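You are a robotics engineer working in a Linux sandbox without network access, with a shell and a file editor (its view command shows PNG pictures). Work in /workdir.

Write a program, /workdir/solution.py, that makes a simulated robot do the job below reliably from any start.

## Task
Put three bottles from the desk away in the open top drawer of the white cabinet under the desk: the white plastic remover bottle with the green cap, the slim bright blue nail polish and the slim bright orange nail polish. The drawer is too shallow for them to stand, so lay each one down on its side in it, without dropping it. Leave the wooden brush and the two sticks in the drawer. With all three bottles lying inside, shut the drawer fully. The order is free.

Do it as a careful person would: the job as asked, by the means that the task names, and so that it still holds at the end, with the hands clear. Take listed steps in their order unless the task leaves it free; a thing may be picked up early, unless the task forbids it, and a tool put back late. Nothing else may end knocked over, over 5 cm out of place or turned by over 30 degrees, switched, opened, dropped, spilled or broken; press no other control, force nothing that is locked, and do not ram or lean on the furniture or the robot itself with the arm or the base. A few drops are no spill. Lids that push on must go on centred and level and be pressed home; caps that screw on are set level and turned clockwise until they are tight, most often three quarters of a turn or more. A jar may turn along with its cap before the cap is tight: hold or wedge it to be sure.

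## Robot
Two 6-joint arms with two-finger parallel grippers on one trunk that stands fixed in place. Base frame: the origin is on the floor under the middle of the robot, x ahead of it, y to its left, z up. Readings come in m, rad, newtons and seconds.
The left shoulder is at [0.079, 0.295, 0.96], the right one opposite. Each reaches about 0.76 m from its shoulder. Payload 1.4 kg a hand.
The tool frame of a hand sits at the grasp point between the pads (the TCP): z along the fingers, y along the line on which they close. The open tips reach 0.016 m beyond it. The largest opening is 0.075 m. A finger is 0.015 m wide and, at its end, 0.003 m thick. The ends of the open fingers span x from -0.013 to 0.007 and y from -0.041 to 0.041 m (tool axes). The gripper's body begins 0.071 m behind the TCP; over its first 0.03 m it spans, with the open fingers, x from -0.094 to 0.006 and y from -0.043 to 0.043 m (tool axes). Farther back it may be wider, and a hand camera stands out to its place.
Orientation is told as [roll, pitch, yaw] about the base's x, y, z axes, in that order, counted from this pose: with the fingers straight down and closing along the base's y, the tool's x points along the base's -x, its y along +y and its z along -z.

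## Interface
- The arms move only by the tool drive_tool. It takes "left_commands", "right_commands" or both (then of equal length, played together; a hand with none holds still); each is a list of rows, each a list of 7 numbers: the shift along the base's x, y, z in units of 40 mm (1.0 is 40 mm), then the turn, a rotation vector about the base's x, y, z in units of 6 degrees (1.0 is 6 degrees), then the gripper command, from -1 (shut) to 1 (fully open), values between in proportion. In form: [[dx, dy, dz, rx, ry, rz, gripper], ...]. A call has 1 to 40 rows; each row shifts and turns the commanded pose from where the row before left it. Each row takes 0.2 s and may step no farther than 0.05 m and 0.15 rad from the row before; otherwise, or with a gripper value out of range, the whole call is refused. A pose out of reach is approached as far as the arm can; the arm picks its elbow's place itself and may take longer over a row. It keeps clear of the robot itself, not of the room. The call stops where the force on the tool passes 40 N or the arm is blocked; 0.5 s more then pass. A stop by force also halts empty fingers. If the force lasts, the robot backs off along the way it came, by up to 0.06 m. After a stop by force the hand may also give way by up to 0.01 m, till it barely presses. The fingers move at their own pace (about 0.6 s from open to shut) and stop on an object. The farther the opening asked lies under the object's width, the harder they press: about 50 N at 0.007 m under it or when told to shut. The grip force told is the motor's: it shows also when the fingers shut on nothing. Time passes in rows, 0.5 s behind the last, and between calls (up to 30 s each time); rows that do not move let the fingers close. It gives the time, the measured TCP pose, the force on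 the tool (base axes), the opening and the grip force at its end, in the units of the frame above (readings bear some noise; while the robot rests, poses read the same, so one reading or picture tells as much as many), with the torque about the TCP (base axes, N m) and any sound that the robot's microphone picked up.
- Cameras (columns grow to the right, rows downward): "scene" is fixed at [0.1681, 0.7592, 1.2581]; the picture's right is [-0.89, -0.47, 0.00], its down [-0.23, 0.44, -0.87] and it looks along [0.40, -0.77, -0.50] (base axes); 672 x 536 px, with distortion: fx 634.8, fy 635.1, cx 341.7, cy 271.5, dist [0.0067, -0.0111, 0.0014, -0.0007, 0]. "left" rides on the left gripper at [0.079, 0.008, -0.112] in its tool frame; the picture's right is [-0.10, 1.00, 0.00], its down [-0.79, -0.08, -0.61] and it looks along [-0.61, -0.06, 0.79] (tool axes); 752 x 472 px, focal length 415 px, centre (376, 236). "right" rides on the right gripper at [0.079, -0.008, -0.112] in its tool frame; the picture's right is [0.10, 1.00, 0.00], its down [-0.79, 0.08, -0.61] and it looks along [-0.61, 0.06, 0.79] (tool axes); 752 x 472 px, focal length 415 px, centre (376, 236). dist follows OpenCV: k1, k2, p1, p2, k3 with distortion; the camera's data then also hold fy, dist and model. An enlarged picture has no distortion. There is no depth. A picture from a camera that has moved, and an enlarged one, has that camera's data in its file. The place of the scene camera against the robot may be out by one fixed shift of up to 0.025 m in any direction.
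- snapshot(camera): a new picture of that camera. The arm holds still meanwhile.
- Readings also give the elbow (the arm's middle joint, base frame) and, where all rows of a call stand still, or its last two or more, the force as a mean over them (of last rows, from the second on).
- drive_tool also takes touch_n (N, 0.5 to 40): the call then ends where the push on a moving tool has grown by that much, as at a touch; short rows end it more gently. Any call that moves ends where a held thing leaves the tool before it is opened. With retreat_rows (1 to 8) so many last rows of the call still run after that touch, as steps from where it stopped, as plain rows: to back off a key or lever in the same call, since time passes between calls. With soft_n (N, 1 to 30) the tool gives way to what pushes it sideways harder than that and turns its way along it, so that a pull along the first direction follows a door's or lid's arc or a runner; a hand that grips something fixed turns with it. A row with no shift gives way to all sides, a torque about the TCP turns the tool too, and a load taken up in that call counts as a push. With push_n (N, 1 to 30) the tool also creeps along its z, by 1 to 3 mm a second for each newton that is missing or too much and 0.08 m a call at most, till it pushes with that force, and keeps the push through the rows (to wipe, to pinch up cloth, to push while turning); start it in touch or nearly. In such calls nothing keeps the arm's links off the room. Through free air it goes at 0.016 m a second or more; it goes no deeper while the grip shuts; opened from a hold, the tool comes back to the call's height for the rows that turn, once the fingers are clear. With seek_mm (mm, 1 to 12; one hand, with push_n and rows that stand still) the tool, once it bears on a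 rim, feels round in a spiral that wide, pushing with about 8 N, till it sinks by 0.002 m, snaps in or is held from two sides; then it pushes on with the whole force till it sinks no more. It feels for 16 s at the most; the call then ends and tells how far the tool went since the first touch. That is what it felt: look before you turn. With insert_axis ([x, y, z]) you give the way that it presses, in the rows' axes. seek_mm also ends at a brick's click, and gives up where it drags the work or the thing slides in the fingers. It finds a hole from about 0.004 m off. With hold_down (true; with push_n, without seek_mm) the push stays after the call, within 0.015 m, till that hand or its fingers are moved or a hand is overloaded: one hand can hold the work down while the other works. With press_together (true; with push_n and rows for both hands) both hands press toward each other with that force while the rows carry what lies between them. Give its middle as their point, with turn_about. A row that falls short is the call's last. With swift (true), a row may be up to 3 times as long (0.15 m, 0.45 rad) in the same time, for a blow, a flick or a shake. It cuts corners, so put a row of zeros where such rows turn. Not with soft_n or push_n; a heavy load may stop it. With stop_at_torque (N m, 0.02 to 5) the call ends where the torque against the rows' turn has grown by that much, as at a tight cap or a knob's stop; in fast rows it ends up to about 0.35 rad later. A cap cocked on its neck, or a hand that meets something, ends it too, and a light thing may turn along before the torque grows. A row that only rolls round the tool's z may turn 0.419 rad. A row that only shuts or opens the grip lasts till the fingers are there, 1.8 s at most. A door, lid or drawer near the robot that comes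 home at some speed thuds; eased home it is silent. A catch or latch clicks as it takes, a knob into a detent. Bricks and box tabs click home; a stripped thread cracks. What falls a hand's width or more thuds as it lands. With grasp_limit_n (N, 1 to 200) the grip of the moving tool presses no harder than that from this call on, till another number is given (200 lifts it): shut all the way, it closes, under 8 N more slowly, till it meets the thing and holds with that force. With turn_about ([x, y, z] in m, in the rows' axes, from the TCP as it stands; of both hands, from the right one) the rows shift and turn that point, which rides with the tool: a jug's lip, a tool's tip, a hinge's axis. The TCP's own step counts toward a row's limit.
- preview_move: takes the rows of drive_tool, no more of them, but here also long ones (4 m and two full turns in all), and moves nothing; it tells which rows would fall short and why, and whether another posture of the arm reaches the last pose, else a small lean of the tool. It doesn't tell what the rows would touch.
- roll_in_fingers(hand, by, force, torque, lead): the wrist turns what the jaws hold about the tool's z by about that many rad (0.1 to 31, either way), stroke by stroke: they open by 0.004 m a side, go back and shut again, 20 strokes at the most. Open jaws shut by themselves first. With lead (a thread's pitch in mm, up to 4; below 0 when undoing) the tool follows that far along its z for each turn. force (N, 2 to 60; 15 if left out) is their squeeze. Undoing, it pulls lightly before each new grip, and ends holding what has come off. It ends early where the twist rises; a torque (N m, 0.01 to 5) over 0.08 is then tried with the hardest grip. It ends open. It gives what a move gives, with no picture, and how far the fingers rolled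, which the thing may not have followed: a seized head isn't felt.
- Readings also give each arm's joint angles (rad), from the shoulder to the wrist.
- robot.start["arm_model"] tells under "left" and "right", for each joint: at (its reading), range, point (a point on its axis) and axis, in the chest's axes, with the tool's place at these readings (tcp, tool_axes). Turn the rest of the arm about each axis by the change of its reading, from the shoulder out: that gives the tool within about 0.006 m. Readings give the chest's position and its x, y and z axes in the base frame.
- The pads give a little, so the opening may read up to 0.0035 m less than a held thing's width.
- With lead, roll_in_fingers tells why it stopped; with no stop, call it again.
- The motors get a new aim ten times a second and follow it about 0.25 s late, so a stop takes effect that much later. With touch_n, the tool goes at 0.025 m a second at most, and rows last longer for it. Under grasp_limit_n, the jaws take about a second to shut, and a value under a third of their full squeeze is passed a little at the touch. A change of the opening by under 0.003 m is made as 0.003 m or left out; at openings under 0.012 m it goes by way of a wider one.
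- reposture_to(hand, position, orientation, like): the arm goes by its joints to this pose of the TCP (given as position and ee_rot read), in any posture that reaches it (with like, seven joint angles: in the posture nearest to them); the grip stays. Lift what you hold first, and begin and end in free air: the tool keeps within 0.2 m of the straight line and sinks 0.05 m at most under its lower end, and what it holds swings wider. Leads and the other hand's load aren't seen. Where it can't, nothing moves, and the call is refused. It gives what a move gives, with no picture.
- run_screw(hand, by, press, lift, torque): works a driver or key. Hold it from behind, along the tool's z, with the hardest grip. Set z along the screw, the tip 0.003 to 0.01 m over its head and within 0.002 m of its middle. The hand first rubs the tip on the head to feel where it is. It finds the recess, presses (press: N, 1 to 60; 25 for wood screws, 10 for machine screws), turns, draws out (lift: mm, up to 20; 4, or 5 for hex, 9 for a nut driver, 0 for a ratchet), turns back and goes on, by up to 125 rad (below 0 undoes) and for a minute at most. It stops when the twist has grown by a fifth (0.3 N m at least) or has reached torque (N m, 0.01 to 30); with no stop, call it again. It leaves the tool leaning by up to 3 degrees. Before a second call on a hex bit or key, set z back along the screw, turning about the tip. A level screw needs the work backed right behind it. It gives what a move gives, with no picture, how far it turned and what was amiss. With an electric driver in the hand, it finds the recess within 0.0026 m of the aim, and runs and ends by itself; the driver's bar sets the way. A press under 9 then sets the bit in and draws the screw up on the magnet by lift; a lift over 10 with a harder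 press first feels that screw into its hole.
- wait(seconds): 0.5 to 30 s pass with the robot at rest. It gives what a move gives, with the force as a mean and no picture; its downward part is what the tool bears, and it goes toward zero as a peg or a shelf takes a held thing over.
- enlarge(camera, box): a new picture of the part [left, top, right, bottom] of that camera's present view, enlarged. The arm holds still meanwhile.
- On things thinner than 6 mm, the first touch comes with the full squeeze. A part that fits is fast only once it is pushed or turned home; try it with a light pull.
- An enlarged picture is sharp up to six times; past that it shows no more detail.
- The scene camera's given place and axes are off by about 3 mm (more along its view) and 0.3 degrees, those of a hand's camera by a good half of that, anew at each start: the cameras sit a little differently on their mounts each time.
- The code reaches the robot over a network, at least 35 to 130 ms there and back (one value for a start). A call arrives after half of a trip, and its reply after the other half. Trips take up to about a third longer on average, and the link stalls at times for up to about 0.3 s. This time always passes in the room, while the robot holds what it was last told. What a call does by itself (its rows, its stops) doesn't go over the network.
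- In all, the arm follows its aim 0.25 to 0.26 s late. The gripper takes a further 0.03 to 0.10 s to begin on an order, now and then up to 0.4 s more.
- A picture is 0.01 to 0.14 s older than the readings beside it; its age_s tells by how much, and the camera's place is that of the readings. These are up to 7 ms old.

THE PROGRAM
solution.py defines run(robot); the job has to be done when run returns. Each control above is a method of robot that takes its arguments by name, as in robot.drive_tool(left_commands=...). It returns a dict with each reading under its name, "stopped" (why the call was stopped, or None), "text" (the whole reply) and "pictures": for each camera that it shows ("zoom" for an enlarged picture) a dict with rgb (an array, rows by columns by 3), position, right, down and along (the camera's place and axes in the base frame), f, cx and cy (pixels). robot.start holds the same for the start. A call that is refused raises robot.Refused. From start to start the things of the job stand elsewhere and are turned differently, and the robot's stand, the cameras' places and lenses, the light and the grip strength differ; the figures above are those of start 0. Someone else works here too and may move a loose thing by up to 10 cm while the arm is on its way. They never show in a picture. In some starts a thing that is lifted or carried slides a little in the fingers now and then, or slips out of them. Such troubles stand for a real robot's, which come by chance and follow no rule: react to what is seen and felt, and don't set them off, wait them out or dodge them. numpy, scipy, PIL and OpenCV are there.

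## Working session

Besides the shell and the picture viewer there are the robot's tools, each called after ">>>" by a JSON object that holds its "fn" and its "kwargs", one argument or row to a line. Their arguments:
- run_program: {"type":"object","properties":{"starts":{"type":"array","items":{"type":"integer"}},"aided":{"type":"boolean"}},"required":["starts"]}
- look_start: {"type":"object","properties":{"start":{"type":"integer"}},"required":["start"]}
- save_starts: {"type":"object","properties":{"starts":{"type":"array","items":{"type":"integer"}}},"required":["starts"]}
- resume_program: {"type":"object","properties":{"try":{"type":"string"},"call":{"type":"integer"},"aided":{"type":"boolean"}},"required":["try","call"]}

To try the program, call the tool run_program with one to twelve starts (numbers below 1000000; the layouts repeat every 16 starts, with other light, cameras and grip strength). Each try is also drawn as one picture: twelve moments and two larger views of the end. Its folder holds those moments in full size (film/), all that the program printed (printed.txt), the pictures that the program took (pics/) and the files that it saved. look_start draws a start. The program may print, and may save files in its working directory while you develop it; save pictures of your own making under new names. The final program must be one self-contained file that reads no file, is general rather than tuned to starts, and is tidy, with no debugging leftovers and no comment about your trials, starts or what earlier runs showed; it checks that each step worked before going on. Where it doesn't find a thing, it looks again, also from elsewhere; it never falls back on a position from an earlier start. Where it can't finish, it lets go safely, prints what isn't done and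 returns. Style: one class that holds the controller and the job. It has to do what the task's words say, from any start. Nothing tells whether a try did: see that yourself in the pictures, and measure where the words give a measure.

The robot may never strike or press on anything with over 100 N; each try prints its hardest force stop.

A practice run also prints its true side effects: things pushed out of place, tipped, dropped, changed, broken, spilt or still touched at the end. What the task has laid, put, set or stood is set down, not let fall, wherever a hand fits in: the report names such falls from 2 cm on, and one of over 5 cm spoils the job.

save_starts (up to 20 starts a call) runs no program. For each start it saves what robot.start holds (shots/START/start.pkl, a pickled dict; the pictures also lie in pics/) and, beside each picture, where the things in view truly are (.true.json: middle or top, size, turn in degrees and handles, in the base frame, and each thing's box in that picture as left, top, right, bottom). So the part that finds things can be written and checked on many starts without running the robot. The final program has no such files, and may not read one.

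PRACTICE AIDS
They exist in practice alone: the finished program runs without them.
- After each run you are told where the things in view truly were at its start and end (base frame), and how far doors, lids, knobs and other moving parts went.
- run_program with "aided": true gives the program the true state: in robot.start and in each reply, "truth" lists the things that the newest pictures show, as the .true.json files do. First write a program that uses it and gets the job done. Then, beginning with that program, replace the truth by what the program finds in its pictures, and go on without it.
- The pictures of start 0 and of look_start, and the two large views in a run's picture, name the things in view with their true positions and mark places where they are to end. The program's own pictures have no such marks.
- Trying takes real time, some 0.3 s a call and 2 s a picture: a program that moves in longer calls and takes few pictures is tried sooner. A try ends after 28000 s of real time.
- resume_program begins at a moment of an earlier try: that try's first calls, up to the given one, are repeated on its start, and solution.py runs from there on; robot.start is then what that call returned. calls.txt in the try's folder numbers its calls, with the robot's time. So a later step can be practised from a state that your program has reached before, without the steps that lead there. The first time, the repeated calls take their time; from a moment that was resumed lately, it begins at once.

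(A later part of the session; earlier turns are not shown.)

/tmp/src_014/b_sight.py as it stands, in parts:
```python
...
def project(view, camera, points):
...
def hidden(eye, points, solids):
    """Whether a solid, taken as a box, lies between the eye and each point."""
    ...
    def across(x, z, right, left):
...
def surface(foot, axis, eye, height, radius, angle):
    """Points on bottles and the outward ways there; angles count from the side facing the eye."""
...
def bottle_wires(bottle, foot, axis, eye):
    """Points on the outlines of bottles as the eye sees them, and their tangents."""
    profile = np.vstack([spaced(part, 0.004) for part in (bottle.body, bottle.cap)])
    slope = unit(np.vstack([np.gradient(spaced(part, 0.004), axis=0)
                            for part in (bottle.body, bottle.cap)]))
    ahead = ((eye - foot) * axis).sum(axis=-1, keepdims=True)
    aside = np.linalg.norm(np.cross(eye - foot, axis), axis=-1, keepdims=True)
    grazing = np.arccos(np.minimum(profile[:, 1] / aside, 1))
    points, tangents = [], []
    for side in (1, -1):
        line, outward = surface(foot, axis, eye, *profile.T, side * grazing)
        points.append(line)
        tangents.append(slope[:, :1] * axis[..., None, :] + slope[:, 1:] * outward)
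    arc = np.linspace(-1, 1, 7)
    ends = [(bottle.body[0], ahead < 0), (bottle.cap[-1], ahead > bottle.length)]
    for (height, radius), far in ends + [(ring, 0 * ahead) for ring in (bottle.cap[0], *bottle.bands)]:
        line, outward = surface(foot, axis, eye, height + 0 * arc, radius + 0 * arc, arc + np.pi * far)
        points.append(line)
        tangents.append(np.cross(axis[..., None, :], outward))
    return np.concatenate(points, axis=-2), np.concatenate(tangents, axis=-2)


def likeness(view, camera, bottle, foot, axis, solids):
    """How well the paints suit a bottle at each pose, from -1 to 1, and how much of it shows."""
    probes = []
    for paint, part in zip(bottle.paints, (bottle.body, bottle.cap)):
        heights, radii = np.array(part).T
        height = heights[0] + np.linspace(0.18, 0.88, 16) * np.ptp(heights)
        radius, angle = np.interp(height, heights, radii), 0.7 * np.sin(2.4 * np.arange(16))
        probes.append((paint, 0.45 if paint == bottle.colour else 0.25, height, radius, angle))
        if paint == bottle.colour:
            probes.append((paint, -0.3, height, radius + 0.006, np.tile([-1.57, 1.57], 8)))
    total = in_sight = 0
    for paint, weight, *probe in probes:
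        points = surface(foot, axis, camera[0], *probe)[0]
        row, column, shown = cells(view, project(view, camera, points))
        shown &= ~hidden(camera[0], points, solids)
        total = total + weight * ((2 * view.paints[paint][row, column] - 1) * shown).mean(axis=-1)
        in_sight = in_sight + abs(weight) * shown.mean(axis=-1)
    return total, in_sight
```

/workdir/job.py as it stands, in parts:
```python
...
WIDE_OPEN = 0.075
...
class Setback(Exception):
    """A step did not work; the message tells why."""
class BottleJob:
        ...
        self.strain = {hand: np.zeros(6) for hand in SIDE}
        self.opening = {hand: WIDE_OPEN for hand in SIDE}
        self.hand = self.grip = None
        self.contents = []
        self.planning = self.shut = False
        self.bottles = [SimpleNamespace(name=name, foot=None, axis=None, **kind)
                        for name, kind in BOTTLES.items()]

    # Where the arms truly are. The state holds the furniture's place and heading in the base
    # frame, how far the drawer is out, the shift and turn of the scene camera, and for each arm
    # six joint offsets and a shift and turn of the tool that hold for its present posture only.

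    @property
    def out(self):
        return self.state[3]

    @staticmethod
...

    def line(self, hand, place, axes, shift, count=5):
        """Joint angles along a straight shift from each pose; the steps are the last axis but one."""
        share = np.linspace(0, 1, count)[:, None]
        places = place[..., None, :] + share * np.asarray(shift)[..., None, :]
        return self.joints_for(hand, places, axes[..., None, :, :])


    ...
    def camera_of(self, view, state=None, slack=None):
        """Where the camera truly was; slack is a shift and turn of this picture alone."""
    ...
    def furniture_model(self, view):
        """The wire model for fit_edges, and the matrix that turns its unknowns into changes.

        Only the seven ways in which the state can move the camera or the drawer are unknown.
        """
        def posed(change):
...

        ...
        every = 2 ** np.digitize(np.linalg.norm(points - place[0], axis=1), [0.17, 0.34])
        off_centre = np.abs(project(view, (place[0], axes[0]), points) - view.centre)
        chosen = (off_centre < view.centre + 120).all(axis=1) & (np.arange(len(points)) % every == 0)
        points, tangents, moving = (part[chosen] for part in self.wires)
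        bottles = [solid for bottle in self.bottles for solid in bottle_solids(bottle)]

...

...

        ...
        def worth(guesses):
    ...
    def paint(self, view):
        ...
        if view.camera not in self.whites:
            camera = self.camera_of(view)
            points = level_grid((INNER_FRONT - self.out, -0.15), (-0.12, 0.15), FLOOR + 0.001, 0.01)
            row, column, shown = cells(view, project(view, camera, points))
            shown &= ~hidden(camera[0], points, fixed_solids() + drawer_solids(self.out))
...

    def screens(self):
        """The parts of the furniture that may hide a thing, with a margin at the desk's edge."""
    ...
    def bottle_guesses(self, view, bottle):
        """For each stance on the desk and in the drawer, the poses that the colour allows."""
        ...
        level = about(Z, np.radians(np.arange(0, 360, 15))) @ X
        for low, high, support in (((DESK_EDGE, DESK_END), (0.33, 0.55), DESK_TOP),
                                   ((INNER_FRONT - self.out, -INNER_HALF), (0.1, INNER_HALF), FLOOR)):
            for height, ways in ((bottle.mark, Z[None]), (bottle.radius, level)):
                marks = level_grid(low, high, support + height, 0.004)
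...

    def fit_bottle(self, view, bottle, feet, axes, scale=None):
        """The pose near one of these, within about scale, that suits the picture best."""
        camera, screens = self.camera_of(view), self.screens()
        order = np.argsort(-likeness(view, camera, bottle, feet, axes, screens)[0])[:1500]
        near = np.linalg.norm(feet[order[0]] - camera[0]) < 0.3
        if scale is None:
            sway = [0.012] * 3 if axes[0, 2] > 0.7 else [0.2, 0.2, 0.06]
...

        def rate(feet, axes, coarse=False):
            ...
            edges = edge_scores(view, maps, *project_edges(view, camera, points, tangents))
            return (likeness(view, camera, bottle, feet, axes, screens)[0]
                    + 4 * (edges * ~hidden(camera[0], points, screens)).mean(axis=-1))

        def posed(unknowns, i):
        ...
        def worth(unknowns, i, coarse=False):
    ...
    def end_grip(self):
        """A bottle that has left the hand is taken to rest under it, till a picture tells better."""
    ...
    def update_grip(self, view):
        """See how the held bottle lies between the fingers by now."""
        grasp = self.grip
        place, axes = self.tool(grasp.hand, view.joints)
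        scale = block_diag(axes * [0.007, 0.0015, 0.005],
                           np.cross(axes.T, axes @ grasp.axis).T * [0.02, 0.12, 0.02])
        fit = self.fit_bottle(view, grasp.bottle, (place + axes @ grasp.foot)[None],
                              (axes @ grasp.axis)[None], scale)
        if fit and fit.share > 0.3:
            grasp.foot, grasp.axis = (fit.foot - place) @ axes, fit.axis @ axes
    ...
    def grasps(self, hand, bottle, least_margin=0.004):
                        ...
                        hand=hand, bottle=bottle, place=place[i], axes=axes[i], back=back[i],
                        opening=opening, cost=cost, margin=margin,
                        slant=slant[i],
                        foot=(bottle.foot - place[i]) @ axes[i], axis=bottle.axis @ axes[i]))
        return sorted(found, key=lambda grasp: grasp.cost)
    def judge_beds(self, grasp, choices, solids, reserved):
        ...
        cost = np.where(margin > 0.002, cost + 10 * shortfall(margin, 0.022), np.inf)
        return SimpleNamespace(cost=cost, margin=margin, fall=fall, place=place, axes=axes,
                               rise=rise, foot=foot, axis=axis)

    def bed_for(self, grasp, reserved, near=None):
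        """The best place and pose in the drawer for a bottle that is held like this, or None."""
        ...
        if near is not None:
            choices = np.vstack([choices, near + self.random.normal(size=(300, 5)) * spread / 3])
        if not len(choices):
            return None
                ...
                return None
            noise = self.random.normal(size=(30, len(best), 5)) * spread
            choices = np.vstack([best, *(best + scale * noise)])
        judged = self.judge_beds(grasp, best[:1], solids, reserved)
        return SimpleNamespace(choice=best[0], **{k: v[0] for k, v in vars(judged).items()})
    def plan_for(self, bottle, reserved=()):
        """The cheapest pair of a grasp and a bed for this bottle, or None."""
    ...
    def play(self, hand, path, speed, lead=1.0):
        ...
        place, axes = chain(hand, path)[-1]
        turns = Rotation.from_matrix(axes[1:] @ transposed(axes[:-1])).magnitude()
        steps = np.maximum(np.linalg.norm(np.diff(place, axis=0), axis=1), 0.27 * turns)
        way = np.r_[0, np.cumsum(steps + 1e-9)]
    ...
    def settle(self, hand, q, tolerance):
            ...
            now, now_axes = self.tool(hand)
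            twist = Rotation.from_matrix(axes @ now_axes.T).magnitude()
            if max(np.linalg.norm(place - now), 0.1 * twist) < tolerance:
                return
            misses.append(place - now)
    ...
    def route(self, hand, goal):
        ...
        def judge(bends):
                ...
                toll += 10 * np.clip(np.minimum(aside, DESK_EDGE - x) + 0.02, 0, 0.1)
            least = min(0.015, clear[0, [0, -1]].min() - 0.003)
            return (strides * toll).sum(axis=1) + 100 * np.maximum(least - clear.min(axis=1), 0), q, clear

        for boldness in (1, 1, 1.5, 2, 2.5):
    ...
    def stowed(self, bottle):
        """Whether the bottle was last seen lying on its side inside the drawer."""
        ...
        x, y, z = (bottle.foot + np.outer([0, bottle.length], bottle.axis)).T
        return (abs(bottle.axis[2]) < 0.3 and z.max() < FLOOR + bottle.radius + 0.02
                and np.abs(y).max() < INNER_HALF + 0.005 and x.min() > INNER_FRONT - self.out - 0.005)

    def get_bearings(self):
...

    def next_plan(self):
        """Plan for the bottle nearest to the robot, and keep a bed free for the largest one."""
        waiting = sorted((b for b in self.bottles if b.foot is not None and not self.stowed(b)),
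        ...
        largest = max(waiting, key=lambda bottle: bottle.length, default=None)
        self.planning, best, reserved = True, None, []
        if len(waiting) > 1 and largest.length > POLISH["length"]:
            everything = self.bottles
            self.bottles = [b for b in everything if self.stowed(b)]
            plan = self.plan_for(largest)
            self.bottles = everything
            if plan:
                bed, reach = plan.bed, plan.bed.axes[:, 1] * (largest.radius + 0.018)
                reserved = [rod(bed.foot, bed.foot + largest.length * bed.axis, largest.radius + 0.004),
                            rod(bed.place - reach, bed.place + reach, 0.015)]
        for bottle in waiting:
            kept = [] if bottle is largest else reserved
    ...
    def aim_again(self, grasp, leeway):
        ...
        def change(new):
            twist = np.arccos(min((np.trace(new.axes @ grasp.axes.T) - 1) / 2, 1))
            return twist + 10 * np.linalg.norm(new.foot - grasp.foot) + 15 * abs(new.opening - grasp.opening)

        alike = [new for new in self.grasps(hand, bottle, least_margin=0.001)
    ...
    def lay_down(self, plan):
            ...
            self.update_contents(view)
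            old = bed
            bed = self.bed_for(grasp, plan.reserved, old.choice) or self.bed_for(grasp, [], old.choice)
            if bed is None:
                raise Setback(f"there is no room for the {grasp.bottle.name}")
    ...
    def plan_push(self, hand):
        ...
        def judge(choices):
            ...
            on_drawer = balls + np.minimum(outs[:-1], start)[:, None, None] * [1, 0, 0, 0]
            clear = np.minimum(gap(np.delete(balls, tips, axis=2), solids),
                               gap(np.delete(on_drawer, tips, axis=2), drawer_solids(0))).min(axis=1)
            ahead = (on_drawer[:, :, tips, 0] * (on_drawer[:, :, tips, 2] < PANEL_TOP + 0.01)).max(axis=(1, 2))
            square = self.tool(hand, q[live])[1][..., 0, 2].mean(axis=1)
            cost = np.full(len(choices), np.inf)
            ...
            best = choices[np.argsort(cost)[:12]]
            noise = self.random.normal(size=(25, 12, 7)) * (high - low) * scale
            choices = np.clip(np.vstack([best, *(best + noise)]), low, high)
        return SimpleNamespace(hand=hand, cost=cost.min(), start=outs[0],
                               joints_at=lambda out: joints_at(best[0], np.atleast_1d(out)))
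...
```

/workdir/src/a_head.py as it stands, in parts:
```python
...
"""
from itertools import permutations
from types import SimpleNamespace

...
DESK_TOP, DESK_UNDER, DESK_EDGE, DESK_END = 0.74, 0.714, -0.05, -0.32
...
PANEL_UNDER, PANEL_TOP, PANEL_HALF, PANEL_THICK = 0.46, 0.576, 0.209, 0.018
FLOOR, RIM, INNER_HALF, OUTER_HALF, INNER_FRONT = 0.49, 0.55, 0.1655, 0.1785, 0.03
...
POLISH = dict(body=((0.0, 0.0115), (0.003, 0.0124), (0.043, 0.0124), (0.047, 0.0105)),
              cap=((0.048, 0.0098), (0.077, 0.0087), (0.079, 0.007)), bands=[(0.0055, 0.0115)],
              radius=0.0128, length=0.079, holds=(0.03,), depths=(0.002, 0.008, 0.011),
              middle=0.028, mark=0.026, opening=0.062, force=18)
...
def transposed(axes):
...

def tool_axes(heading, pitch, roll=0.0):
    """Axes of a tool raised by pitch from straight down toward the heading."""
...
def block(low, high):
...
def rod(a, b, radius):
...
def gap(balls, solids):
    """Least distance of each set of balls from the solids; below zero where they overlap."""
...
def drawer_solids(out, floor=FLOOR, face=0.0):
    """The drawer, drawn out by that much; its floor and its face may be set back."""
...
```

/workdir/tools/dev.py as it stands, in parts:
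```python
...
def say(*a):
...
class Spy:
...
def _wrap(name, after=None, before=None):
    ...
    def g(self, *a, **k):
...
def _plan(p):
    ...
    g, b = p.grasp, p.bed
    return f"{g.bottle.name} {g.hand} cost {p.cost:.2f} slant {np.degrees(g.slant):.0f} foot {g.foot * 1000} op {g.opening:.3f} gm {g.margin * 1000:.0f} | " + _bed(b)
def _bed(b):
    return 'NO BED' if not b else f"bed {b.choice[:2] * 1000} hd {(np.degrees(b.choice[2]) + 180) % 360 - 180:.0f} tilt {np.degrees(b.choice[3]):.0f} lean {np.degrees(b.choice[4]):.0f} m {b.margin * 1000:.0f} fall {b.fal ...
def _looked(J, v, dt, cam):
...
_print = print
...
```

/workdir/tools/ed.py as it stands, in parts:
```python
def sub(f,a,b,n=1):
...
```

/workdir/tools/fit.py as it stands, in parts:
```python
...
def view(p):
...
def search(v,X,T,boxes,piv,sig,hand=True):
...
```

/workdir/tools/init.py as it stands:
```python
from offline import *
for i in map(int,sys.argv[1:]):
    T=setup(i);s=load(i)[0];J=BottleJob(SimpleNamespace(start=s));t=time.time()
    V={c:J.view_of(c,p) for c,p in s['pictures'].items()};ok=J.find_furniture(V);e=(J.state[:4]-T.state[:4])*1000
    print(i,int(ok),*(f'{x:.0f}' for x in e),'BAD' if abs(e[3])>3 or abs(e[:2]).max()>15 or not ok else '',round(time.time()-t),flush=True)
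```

```bash
cd /workdir; awk 'length>100 {print FILENAME":"FNR": "length": "$0}' src/*.py; python -m pyflakes job.py 2>&1 | head; cat tools/ed.py; sed -n 55,70p src/b_sight.py; tail -5 runs/017_start1600/printed.txt
```

```text
src/b_sight.py:145: 102:     fixed = [across(DESK_EDGE, DESK_TOP, DESK_END, 0.7), across(DESK_EDGE, DESK_UNDER, DESK_END, 0.7),
src/b_sight.py:223: 103:     for (height, radius), far in ends + [(ring, 0 * ahead) for ring in (bottle.cap[0], *bottle.bands)]:
src/b_sight.py:224: 103:         line, outward = surface(foot, axis, eye, height + 0 * arc, radius + 0 * arc, arc + np.pi * far)
src/c_model.py:108: 107:         solids = [block((-0.1, -0.4, 0.77), (0.162, 0.4, 0.865)), rod((0.04, 0, 0), (0.04, 0, 0.8), 0.085)]
src/c_model.py:128: 102:         """Joint angles along a straight shift from each pose; the steps are the last axis but one."""
src/d_look.py:49: 101:         chosen = (off_centre < view.centre + 120).all(axis=1) & (np.arange(len(points)) % every == 0)
src/d_look.py:61: 101:         """How well a picture suits each cell of the search grid, for furniture with this heading."""
src/d_look.py:106: 102:             guesses = best + np.vstack([0 * best[None], width * self.random.normal(size=(50, 10, 7))])
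src/d_look.py:161: 102:                                    ((INNER_FRONT - self.out, -INNER_HALF), (0.1, INNER_HALF), FLOOR)):
src/d_look.py:204: 104:                 fit.likeness, fit.in_sight = likeness(view, camera, bottle, fit.foot, fit.axis, screens)
src/d_look.py:210: 102:             guesses = best + np.vstack([0 * best[None], width * self.random.normal(size=(30, 10, 6))])
src/d_look.py:211: 102:             best = guesses[worth(guesses, origin, near and width > 0.3).argmax(axis=0), np.arange(10)]
src/d_look.py:222: 101:         fits = [self.fit_bottle(view, bottle, *poses) for poses in self.bottle_guesses(view, bottle)]
src/d_look.py:230: 104:         return likeness(view, self.camera_of(view), bottle, bottle.foot, bottle.axis, self.screens())[1]
src/d_look.py:233: 103:         """The pose of a bottle near its old one, however little shows, unless another suits better."""
src/d_look.py:270: 101:         """A bottle that has left the hand is taken to rest under it, till a picture tells better."""
src/e_plan.py:18: 104:         holds = bottle.holds if standing else bottle.middle + np.array([-0.15, 0, 0.15]) * bottle.middle
src/f_move.py:112: 106:             return (strides * toll).sum(axis=1) + 100 * np.maximum(least - clear.min(axis=1), 0), q, clear
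src/g_job.py:10: 102:                 and np.abs(y).max() < INNER_HALF + 0.005 and x.min() > INNER_FRONT - self.out - 0.005)
src/g_job.py:41: 101:         """Go on with this hand; one that has been waiting takes its bearings on the drawer first."""
src/g_job.py:83: 104:                 reserved = [rod(bed.foot, bed.foot + largest.length * bed.axis, largest.radius + 0.004),
src/g_job.py:96: 104:         """Joint angles just short of a grasp, tipped down till the camera sees over the desk's edge."""
src/g_job.py:114: 109:             return twist + 10 * np.linalg.norm(new.foot - grasp.foot) + 15 * abs(new.opening - grasp.opening)
src/g_job.py:181: 103:             bed = self.bed_for(grasp, plan.reserved, old.choice) or self.bed_for(grasp, [], old.choice)
src/g_job.py:184: 103:             if np.linalg.norm(bed.place - old.place) < 0.025 and np.trace(bed.axes @ old.axes.T) > 2.9:
src/g_job.py:205: 102:         """Survey, plan and put one bottle away, round after round, till a survey shows all inside."""
src/g_job.py:230: 105:         """Where to set the shut fingertips on the drawer's face, and how to turn the hand on the way."""
src/g_job.py:250: 101:                                gap(np.delete(on_drawer, tips, axis=2), drawer_solids(0))).min(axis=1)
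src/g_job.py:251: 111:             ahead = (on_drawer[:, :, tips, 0] * (on_drawer[:, :, tips, 2] < PANEL_TOP + 0.01)).max(axis=(1, 2))
src/g_job.py:260: 108:         low, high = np.array([[-0.17, -1.3, -0.2, -1.8, -1, 0.4, -1.8], [0.17, 1.3, 1.2, 1.8, 1, 1.4, 1.8]])
python3.13: No module named pyflakes
def sub(f,a,b,n=1):
    f='/workdir/src/'+dict(a='a_head',b='b_sight',c='c_model',d='d_look',e='e_plan',f='f_move',g='g_job')[f]+'.py'
    s=open(f).read();assert s.count(a)>=1,(f,a);assert n!=1 or s.count(a)==1,(f,a,s.count(a));open(f,'w').write(s.replace(a,b))
    x, z = np.array(FINGER_OUTLINE).T
    thick = np.interp(z, [-0.05, -0.012, 0.016], [0.024, 0.011, 0.003])
    parts = [np.vstack([np.c_[x, side * (opening / 2 + out), z] for out in (0 * thick, thick)])
             for side in (1, -1)]
    parts.append(np.array([(x, y, z) for x, z in ((0.008, -0.064), (-0.09, -0.035), (-0.09, -0.09))
                           for y in (-0.06, 0.06)]))
    covered = np.zeros(view.free.shape, np.uint8)
    for part in parts:
        cv2.fillConvexPoly(covered, cv2.convexHull(project(view, mount, part).astype(np.int32)), 1)
    view.free = cv2.dilate(covered, np.ones((13, 13), np.uint8)) == 0


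def edge_maps(view, blur):
    """For twelve directions, how much each place stands out as an edge with that normal."""
    maps = []
    for angle in np.arange(12) * np.pi / 12:
```

```bash
cd /workdir/tools; cp -r ../src /tmp/src_pre_tidy; cat > /tmp/tidy.py <<'EOF'
from ed import sub
sub('b', """    fixed = [across(DESK_EDGE, DESK_TOP, DESK_END, 0.7), across(DESK_EDGE, DESK_UNDER, DESK_END, 0.7),
""", """    fixed = [across(DESK_EDGE, DESK_TOP, DESK_END, 0.7),
             across(DESK_EDGE, DESK_UNDER, DESK_END, 0.7),
""")
sub('b', """    ends = [(bottle.body[0], ahead < 0), (bottle.cap[-1], ahead > bottle.length)]
    for (height, radius), far in ends + [(ring, 0 * ahead) for ring in (bottle.cap[0], *bottle.bands)]:
        line, outward = surface(foot, axis, eye, height + 0 * arc, radius + 0 * arc, arc + np.pi * far)
""", """    circles = [(bottle.body[0], ahead < 0), (bottle.cap[-1], ahead > bottle.length)]
    circles += [(ring, 0 * ahead) for ring in (bottle.cap[0], *bottle.bands)]
    for (height, radius), far_side in circles:
        line, outward = surface(foot, axis, eye, height + 0 * arc, radius + 0 * arc,
                                arc + np.pi * far_side)
""")
sub('c', """        solids = [block((-0.1, -0.4, 0.77), (0.162, 0.4, 0.865)), rod((0.04, 0, 0), (0.04, 0, 0.8), 0.085)]
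""", """        solids = [block((-0.1, -0.4, 0.77), (0.162, 0.4, 0.865)),
                  rod((0.04, 0, 0), (0.04, 0, 0.8), 0.085)]
""")
sub('c', '''"""Joint angles along a straight shift from each pose; the steps are the last axis but one."""''',
 '''"""For each pose, the joint angles at so many steps along a straight shift from it."""''')
sub('c', """    def line(self, hand, place, axes, shift, count=5):""", """    def line(self, hand, place, axes, shift, count=5):""")
sub('c', """    # Where the arms truly are.""", """    def scatter(self, centres, width, count):
        \"\"\"The centres themselves and so many random sets of points round them, for a search.\"\"\"
        noise = self.random.normal(size=(count, *np.shape(centres)))
        return np.concatenate([[centres], centres + width * noise])

    # Where the arms truly are.""")
sub('d', """        off_centre = np.abs(project(view, (place[0], axes[0]), points) - view.centre)
        chosen = (off_centre < view.centre + 120).all(axis=1) & (np.arange(len(points)) % every == 0)
""", """        off_centre = np.abs(project(view, (place[0], axes[0]), points) - view.centre)
        in_frame = (off_centre < view.centre + 120).all(axis=1)
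        chosen = in_frame & (np.arange(len(points)) % every == 0)
""")
sub('d', '''"""How well a picture suits each cell of the search grid, for furniture with this heading."""''',
 '''"""How well a picture suits each cell of the search grid, given the furniture's heading."""''')
sub('d', """            guesses = best + np.vstack([0 * best[None], width * self.random.normal(size=(50, 10, 7))])
""", """            guesses = self.scatter(best, width, 50)
""")
sub('d', """        for low, high, support in (((DESK_EDGE, DESK_END), (0.33, 0.55), DESK_TOP),
                                   ((INNER_FRONT - self.out, -INNER_HALF), (0.1, INNER_HALF), FLOOR)):
""", """        desk = (DESK_EDGE, DESK_END), (0.33, 0.55), DESK_TOP
        drawer = (INNER_FRONT - self.out, -INNER_HALF), (0.1, INNER_HALF), FLOOR
        for low, high, support in (desk, drawer):
""")
sub('d', """                fit.likeness, fit.in_sight = likeness(view, camera, bottle, fit.foot, fit.axis, screens)
""", """                fit.likeness, fit.in_sight = match(fit.foot, fit.axis)
""")
sub('d', """        camera, screens = self.camera_of(view), self.screens()
        order = np.argsort(-likeness(view, camera, bottle, feet, axes, screens)[0])[:1500]
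""", """        camera, screens = self.camera_of(view), self.screens()
        match = partial(likeness, view, camera, screens, bottle)
        order = np.argsort(-match(feet, axes)[0])[:1500]
""")
sub('d', """            return (likeness(view, camera, bottle, feet, axes, screens)[0]
                    + 4 * (edges * ~hidden(camera[0], points, screens)).mean(axis=-1))
""", """            edges *= ~hidden(camera[0], points, screens)
            return match(feet, axes)[0] + 4 * edges.mean(axis=-1)
""")
sub('b', "def likeness(view, camera, bottle, foot, axis, solids):", "def likeness(view, camera, solids, bottle, foot, axis):")
sub('a', "from itertools import permutations\n", "from functools import partial\nfrom itertools import permutations\n")
sub('d', """            guesses = best + np.vstack([0 * best[None], width * self.random.normal(size=(30, 10, 6))])
            best = guesses[worth(guesses, origin, near and width > 0.3).argmax(axis=0), np.arange(10)]
""", """            guesses, coarse = self.scatter(best, width, 30), near and width > 0.3
            best = guesses[worth(guesses, origin, coarse).argmax(axis=0), np.arange(10)]
""")
sub('d', """        fits = [self.fit_bottle(view, bottle, *poses) for poses in self.bottle_guesses(view, bottle)]
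""", """        fits = [self.fit_bottle(view, bottle, feet, axes)
                for feet, axes in self.bottle_guesses(view, bottle)]
""")
sub('d', """        return likeness(view, self.camera_of(view), bottle, bottle.foot, bottle.axis, self.screens())[1]
""", """        camera = self.camera_of(view)
        return likeness(view, camera, self.screens(), bottle, bottle.foot, bottle.axis)[1]
""")
sub('d', '''"""The pose of a bottle near its old one, however little shows, unless another suits better."""''',
 '''"""A bottle's pose near its old one, however little shows, unless another suits better."""''')
sub('d', '''"""A bottle that has left the hand is taken to rest under it, till a picture tells better."""''',
 '''"""A bottle that has left the hand is taken to rest under it, till it is seen again."""''')
sub('e', """        holds = bottle.holds if standing else bottle.middle + np.array([-0.15, 0, 0.15]) * bottle.middle
""", """        holds = bottle.holds if standing else bottle.middle * np.array([0.85, 1, 1.15])
""")
sub('e', """                        opening=opening, cost=cost, margin=margin,
                        slant=slant[i],
""", """                        slant=slant[i], opening=opening, cost=cost,
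""")
sub('e', """        return SimpleNamespace(cost=cost, margin=margin, fall=fall, place=place, axes=axes,
                               rise=rise, foot=foot, axis=axis)
""", """        return SimpleNamespace(cost=cost, place=place, axes=axes, rise=rise, foot=foot, axis=axis)
""")
sub('e', """            choices = np.vstack([choices, near + self.random.normal(size=(300, 5)) * spread / 3])
""", """            choices = np.vstack([choices, self.scatter(near, spread / 3, 300)])
""")
sub('e', """            noise = self.random.normal(size=(30, len(best), 5)) * spread
            choices = np.vstack([best, *(best + scale * noise)])
""", """            choices = np.vstack(self.scatter(best, scale * spread, 30))
""")
sub('f', """            least = min(0.015, clear[0, [0, -1]].min() - 0.003)
            return (strides * toll).sum(axis=1) + 100 * np.maximum(least - clear.min(axis=1), 0), q, clear
""", """            too_near = min(0.015, clear[0, [0, -1]].min() - 0.003) - clear.min(axis=1)
            return (strides * toll).sum(axis=1) + 100 * np.maximum(too_near, 0), q, clear
""")
sub('f', """        grasp = self.grip
        if grasp and self.reading[grasp.hand + "_opening"] < grasp.bottle.cap[0][1]:
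            self.end_grip()
            raise Setback(f"the {grasp.bottle.name} slipped out of the fingers")
        if not done and self.reading["stopped"]:
            raise Setback(f"the arm was stopped: {self.reading['stopped']}")
""", """        grasp, stopped = self.grip, not done and self.reading["stopped"]
        if grasp and stopped:
            self.reading = self.robot.wait(seconds=2)
        if grasp and self.reading[grasp.hand + "_opening"] < grasp.bottle.cap[0][1]:
            self.end_grip()
            raise Setback(f"the {grasp.bottle.name} slipped out of the fingers")
        if stopped:
            raise Setback(f"the arm was stopped: {stopped}")
""")
sub('g', """        return (abs(bottle.axis[2]) < 0.3 and z.max() < FLOOR + bottle.radius + 0.02
                and np.abs(y).max() < INNER_HALF + 0.005 and x.min() > INNER_FRONT - self.out - 0.005)
""", """        lying = abs(bottle.axis[2]) < 0.3 and z.max() < FLOOR + bottle.radius + 0.02
        return lying and min(x.min() - INNER_FRONT + self.out, INNER_HALF - abs(y).max()) > -0.005
""")
sub('g', '''"""Go on with this hand; one that has been waiting takes its bearings on the drawer first."""''',
 '''"""Go on with this hand; one that has been waiting first takes its bearings."""''')
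sub('g', """        self.planning, best, reserved = True, None, []
        if len(waiting) > 1 and largest.length > POLISH["length"]:
            everything = self.bottles
            self.bottles = [b for b in everything if self.stowed(b)]
            plan = self.plan_for(largest)
            self.bottles = everything
            if plan:
                bed, reach = plan.bed, plan.bed.axes[:, 1] * (largest.radius + 0.018)
                reserved = [rod(bed.foot, bed.foot + largest.length * bed.axis, largest.radius + 0.004),
                            rod(bed.place - reach, bed.place + reach, 0.015)]
""", """        self.planning, best, reserved = True, None, []
        if len(waiting) > 1 and largest.length > POLISH["length"]:
            reserved = self.room_needed(largest)
""")
sub('g', """    def next_plan(self):
""", """    def room_needed(self, bottle):
        \"\"\"The space that a bottle and the fingers will take up in the drawer when its turn comes.\"\"\"
        everything, self.bottles = self.bottles, list(filter(self.stowed, self.bottles))
        plan, self.bottles = self.plan_for(bottle), everything
        if plan is None:
            return []
        bed, aside = plan.bed, plan.bed.axes[:, 1] * (bottle.radius + 0.018)
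        return [rod(bed.foot, bed.foot + bottle.length * bed.axis, bottle.radius + 0.004),
                rod(bed.place - aside, bed.place + aside, 0.015)]

    def next_plan(self):
""")
sub('g', '''"""The space that a bottle and the fingers will take up in the drawer when its turn comes."""''', '''"""The space in the drawer that a bottle and the fingers will need when its turn comes."""''')
sub('g', '''"""Joint angles just short of a grasp, tipped down till the camera sees over the desk's edge."""''',
 '''"""Joint angles short of a grasp, tipped down till the camera sees over the desk's edge."""''')
sub('g', """            return twist + 10 * np.linalg.norm(new.foot - grasp.foot) + 15 * abs(new.opening - grasp.opening)
""", """            return (twist + 10 * np.linalg.norm(new.foot - grasp.foot)
                    + 15 * abs(new.opening - grasp.opening))
""")
sub('g', """            old = bed
            bed = self.bed_for(grasp, plan.reserved, old.choice) or self.bed_for(grasp, [], old.choice)
""", """            old, near = bed, bed.choice
            bed = self.bed_for(grasp, plan.reserved, near) or self.bed_for(grasp, [], near)
""")
sub('g', """            if np.linalg.norm(bed.place - old.place) < 0.025 and np.trace(bed.axes @ old.axes.T) > 2.9:
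""", """            shift = np.linalg.norm(bed.place - old.place)
            if shift < 0.025 and angle_between(bed.axes, old.axes) < 0.32:
""")
sub('g', """            twist = np.arccos(min((np.trace(new.axes @ grasp.axes.T) - 1) / 2, 1))
            return (twist + 10 * np.linalg.norm(new.foot - grasp.foot)
""", """            return (angle_between(new.axes, grasp.axes) + 10 * np.linalg.norm(new.foot - grasp.foot)
""")
sub('f', """            twist = Rotation.from_matrix(axes @ now_axes.T).magnitude()
            if max(np.linalg.norm(place - now), 0.1 * twist) < tolerance:
""", """            if max(np.linalg.norm(place - now), 0.1 * angle_between(axes, now_axes)) < tolerance:
""")
sub('f', """        turns = Rotation.from_matrix(axes[1:] @ transposed(axes[:-1])).magnitude()
""", """        turns = angle_between(axes[1:], axes[:-1])
""")
sub('a', """def tool_axes(heading""", """def angle_between(axes, other):
    return np.arccos(np.clip(((axes * other).sum(axis=(-2, -1)) - 1) / 2, -1, 1))


def tool_axes(heading""")
sub('g', '''"""Survey, plan and put one bottle away, round after round, till a survey shows all inside."""''',
 '''"""Survey, plan and put one bottle away, round after round, till all are seen inside."""''')
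sub('g', '''"""Where to set the shut fingertips on the drawer's face, and how to turn the hand on the way."""''',
 '''"""Where to set the shut fingertips on the drawer's face, and how to turn the hand.

        A choice is the y of that spot, then heading, pitch and roll at the start and at the end.
        """''')
sub('g', """            clear = np.minimum(gap(np.delete(balls, tips, axis=2), solids),
                               gap(np.delete(on_drawer, tips, axis=2), drawer_solids(0))).min(axis=1)
            ahead = (on_drawer[:, :, tips, 0] * (on_drawer[:, :, tips, 2] < PANEL_TOP + 0.01)).max(axis=(1, 2))
""", """            clear = np.minimum(gap(np.delete(balls, tips, 2), solids),
                               gap(np.delete(on_drawer, tips, 2), drawer_solids(0))).min(axis=1)
            fingers = on_drawer[:, :, tips]
            ahead = (fingers[..., 0] * (fingers[..., 2] < PANEL_TOP + 0.01)).max(axis=(1, 2))
""")
sub('g', """        low, high = np.array([[-0.17, -1.3, -0.2, -1.8, -1, 0.4, -1.8], [0.17, 1.3, 1.2, 1.8, 1, 1.4, 1.8]])
""", """        low = np.array([-0.17, -1.3, -0.2, -1.8, -1, 0.4, -1.8])
        high = np.array([0.17, 1.3, 1.2, 1.8, 1, 1.4, 1.8])
""")
sub('g', """            noise = self.random.normal(size=(25, 12, 7)) * (high - low) * scale
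            choices = np.clip(np.vstack([best, *(best + noise)]), low, high)
""", """            choices = np.clip(np.vstack(self.scatter(best, scale * (high - low), 25)), low, high)
""")
EOF
PYTHONPATH=. python /tmp/tidy.py; cd ..; awk 'length>100 {print FILENAME":"FNR": "length": "$0}' src/*.py; tail -c 200 src/a_head.py | cat -A | tail -5; head -3 src/b_sight.py | cat -A; grep -n "\.margin\|\.fall" tools/*.py | cut -c1-160; cat tools/offline.py
```

```text
$
def shortfall(value, wanted):$
    """A cost that grows as a margin falls under what is wanted."""$
    return np.maximum(0, 1 - value / wanted) ** 2$
$
$
$
def make_view(picture):$
tools/dev.py:43:    return f"{g.bottle.name} {g.hand} cost {p.cost:.2f} slant {np.degrees(g.slant):.0f} foot {g.foot * 1000} op {g.opening:.3f} gm {g.margin * 1
tools/dev.py:45:    return 'NO BED' if not b else f"bed {b.choice[:2] * 1000} hd {(np.degrees(b.choice[2]) + 180) % 360 - 180:.0f} tilt {np.degrees(b.choice[3])
tools/offline.py:25:    return f"{g.bottle.name[0]}{g.hand[0].upper()} c{p.cost:4.1f} s{np.degrees(g.slant):.0f} gm{g.margin*1000:2.0f} r{g.room:.2f} ({b.choice
import sys,time;sys.path.insert(0,'/workdir/tools');sys.path.insert(0,'/workdir')
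from common import load
from job import *
import job
np.set_printoptions(precision=3,suppress=True,linewidth=200)
NAMES={'orange nail polish':'tangerine nail polish','blue nail polish':'cobalt nail polish','remover bottle':'polish remover bottle'}
def contents(out=0.3):
    b=block((-.022,-.049,0),(.022,.049,.036));b.centre=np.array([.133-out,.08,.507]);b.axes=about(Z,np.radians(10))
    S=[b]
    for u,a in((.128,6),(.163,12)):
        d=about(Z,np.radians(a))@Y*.055;c=np.array([u-out,-.07,.492]);k=block((0,0,0),(.007,.107,.012));k.centre=c+.004*Z;k.axes=about(Z,np.radians(a));S.append(k)
    return S
def setup(i):
    s,T,A=load(i);J=BottleJob(SimpleNamespace(start=dict(s)));dr=A['top pedestal drawer'];a=-unit(np.array(dr['axis']))
    o=np.array(dr['handles'][0])+.338*a;J.spread=np.eye(34)*1e-6;J.state[:4]=o[0],o[1],np.arctan2(a[1],a[0]),.3
    for b in J.bottles:
        c=np.array(A[NAMES[b.name]]['centre']);c[2]=.74;b.foot=J.from_base(c,np.eye(3))[0];b.axis=Z
    J.contents=contents();return J
def put(J,h,q):
    p,R=chain(h,np.array(q,float))[-1];J.reading[h+'_position']=p;J.reading[h+'_ee_rot']=Rotation.from_matrix(R@TOOL_DOWN).as_euler('xyz')
    J.reading[h+'_joint angles']=[0,q[1],0,q[2],q[3],0,0]
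def desc(p):
    if p is None:return 'NONE'
    g,b=p.grasp,p.bed
    return f"{g.bottle.name[0]}{g.hand[0].upper()} c{p.cost:4.1f} s{np.degrees(g.slant):.0f} gm{g.margin*1000:2.0f} r{g.room:.2f} ({b.choice[0]*1000:4.0f},{b.choice[1]*1000:4.0f},{(np.degrees(b.choice[2])+180)%360-180:4.0f}) m{b.margin*1000:2.0f}"
def playout(J):
    out=[]
    for h in SIDE:put(J,h,J.parked(h))
    for _ in range(3):
        p=J.next_plan();p and setattr(p.grasp,'room',joint_room(J.joints_for(p.grasp.hand,p.grasp.place,p.grasp.axes)));out.append(desc(p)+(p and f' L{np.degrees(np.arccos(-J.tool(p.grasp.hand,J.lookout(p.grasp))[1][2,2])):.0f}' or ''))
        if not p:break
        b=p.grasp.bottle;b.foot=p.bed.foot.copy();b.foot[2]=FLOOR+b.radius;b.axis=unit(p.bed.axis*[1,1,0]);J.hand=p.grasp.hand
    return out
if __name__=='__main__':
    for i in map(int,sys.argv[1:]):
        J=setup(i);t=time.time();print(f'{i:2d}',' | '.join(playout(J)),round(time.time()-t),flush=True)
```

```bash
cd /workdir; python - <<'EOF'
import re
p='src/a_head.py';s=open(p).read();open(p,'w').write(s.rstrip('\n')+'\n')
p='src/c_model.py';s=open(p).read();open(p,'w').write('\n\n'+s.strip('\n')+'\n')
for f in 'd_look e_plan f_move g_job'.split():
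    p=f'src/{f}.py';s=open(p).read();open(p,'w').write('\n'+s.strip('\n')+'\n')
p='tools/dev.py';s=open(p).read()
s=s.replace(" gm {g.margin * 1000:.0f}","").replace(" m {b.margin * 1000:.0f} fall {b.fall * 1000:.0f}"," c {b.cost:.1f}")
open(p,'w').write(s)
p='tools/offline.py';s=open(p).read()
s=s.replace(" gm{g.margin*1000:2.0f}","").replace(" m{b.margin*1000:2.0f}"," b{b.cost:.1f}")
open(p,'w').write(s)
EOF
cat > tools/faults.py <<'EOF'

# ---- fault injection (practice only) ----
_rng = np.random.default_rng()
_F = SimpleNamespace(kind=None, which=0, takes=0, plans=0, armed=False)
_KINDS = FAULT_KINDS
def _pre_take(J, g):
    _F.takes += 1
    _F.armed = _F.kind.startswith('drop') and _F.takes == _F.which
_wrap('take', None, _pre_take)
def _pre_plan(J):
    _F.plans += 1
    if _F.kind == 'moved' and _F.plans in (1, 3):
        on_desk = [b for b in J.bottles if b.foot is not None and not J.stowed(b)]
        b = min(on_desk, key=lambda b: b.foot[0])
        for _ in range(200):
            a = _rng.uniform(0, 6.28); d = _rng.uniform(0.02, 0.1) * np.array([np.cos(a), np.sin(a), 0]); new = b.foot + d
            if -0.02 < new[0] < 0.07 and all(np.linalg.norm(o.foot - new) > 0.06 for o in on_desk if o is not b):
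                say('FAULT moved', b.name, d * 1000); _print('FAULT moved', b.name, d * 1000); b.foot = new; break
_wrap('next_plan', None, _pre_plan)
_get = Spy.__getattr__
def _faulty(s, name):
    call = _get(s, name)
    if name != 'drive_tool': return call
    def drive(**kw):
        key = 'left_commands' if 'left_commands' in kw else 'right_commands'; rows = kw[key]
        if _F.armed and s.job.grip and len(rows) >= 9:
            _F.armed = False
            k = max(1, int(len(rows) * float(_F.kind[4:])))
            call(**{key: rows[:k]})
            wide = min(1, 2 * (2 * s.job.grip.bottle.radius + 0.008) / WIDE_OPEN - 1)
            call(**{key: [[0] * 6 + [wide]] * 3})
            r = dict(call(**{key: [[0] * 6 + [-1]] * 1}))
            say('FAULT dropped', s.job.grip.bottle.name, 'at', s.job.grip.bottle.foot * 1000); _print('FAULT', _F.kind, s.job.grip.bottle.name)
            r['stopped'] = 'the held thing left the tool'
            return r
        return call(**kw)
    return drive
Spy.__getattr__ = _faulty
_run = run
def run(robot):
    _F.kind = _KINDS[_rng.integers(len(_KINDS))]; _F.which = int(_rng.integers(1, 4))
    say('FAULT kind', _F.kind, _F.which)
    _run(robot)
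EOF
cat > tools/fbuild.sh <<'EOF'
#!/bin/bash
cd /workdir; tools/build.sh dev; echo "FAULT_KINDS = $1" >> solution.py; cat tools/faults.py >> solution.py
EOF
chmod +x tools/fbuild.sh; tools/build.sh dev; python -m pycodestyle --max-line-length=100 job.py 2>&1 | head -5; export OMP_NUM_THREADS=1 OPENBLAS_NUM_THREADS=1; cd tools; (python offline.py 0 4 > /tmp/o1.txt 2>&1 &); python init.py 1600 2407; python offline.py 13; cat /tmp/o1.txt
```

```text
python3.13: No module named pycodestyle
1600 1 -0 2 3 0  31
2407 1 6 0 1 -0  31
13 oR c 2.1 s90 r0.30 (-213,-100,  96) b1.5 L62 | bL c 2.3 s80 r0.41 (-216, -14,  41) b1.8 L62 | rL c 2.4 s75 r0.77 ( -63,  31,-133) b2.0 L62 28
 0 oL c 1.2 s80 r0.37 (-221, -59, -85) b0.7 L62 | bL c 1.6 s75 r0.53 ( -72, -77,-123) b1.5 L62 | rL c 0.9 s70 r0.72 ( -70,  35,-121) b0.7 L62 33
 4 oR c 1.5 s90 r0.36 (-214,-100,  92) b0.9 L62 | bR c 2.6 s85 r0.43 (-207,   4,  -4) b2.2 L62 | rL c 5.9 s75 r0.10 ( -78, -14,  84) b2.9 L62 18
```

```bash
cd /workdir; tools/fbuild.sh "['drop0.02','drop0.25','drop0.5','drop0.75','drop1','moved','moved']"; python -c "import ast;ast.parse(open('solution.py').read())"
```

```text
(no output)
```

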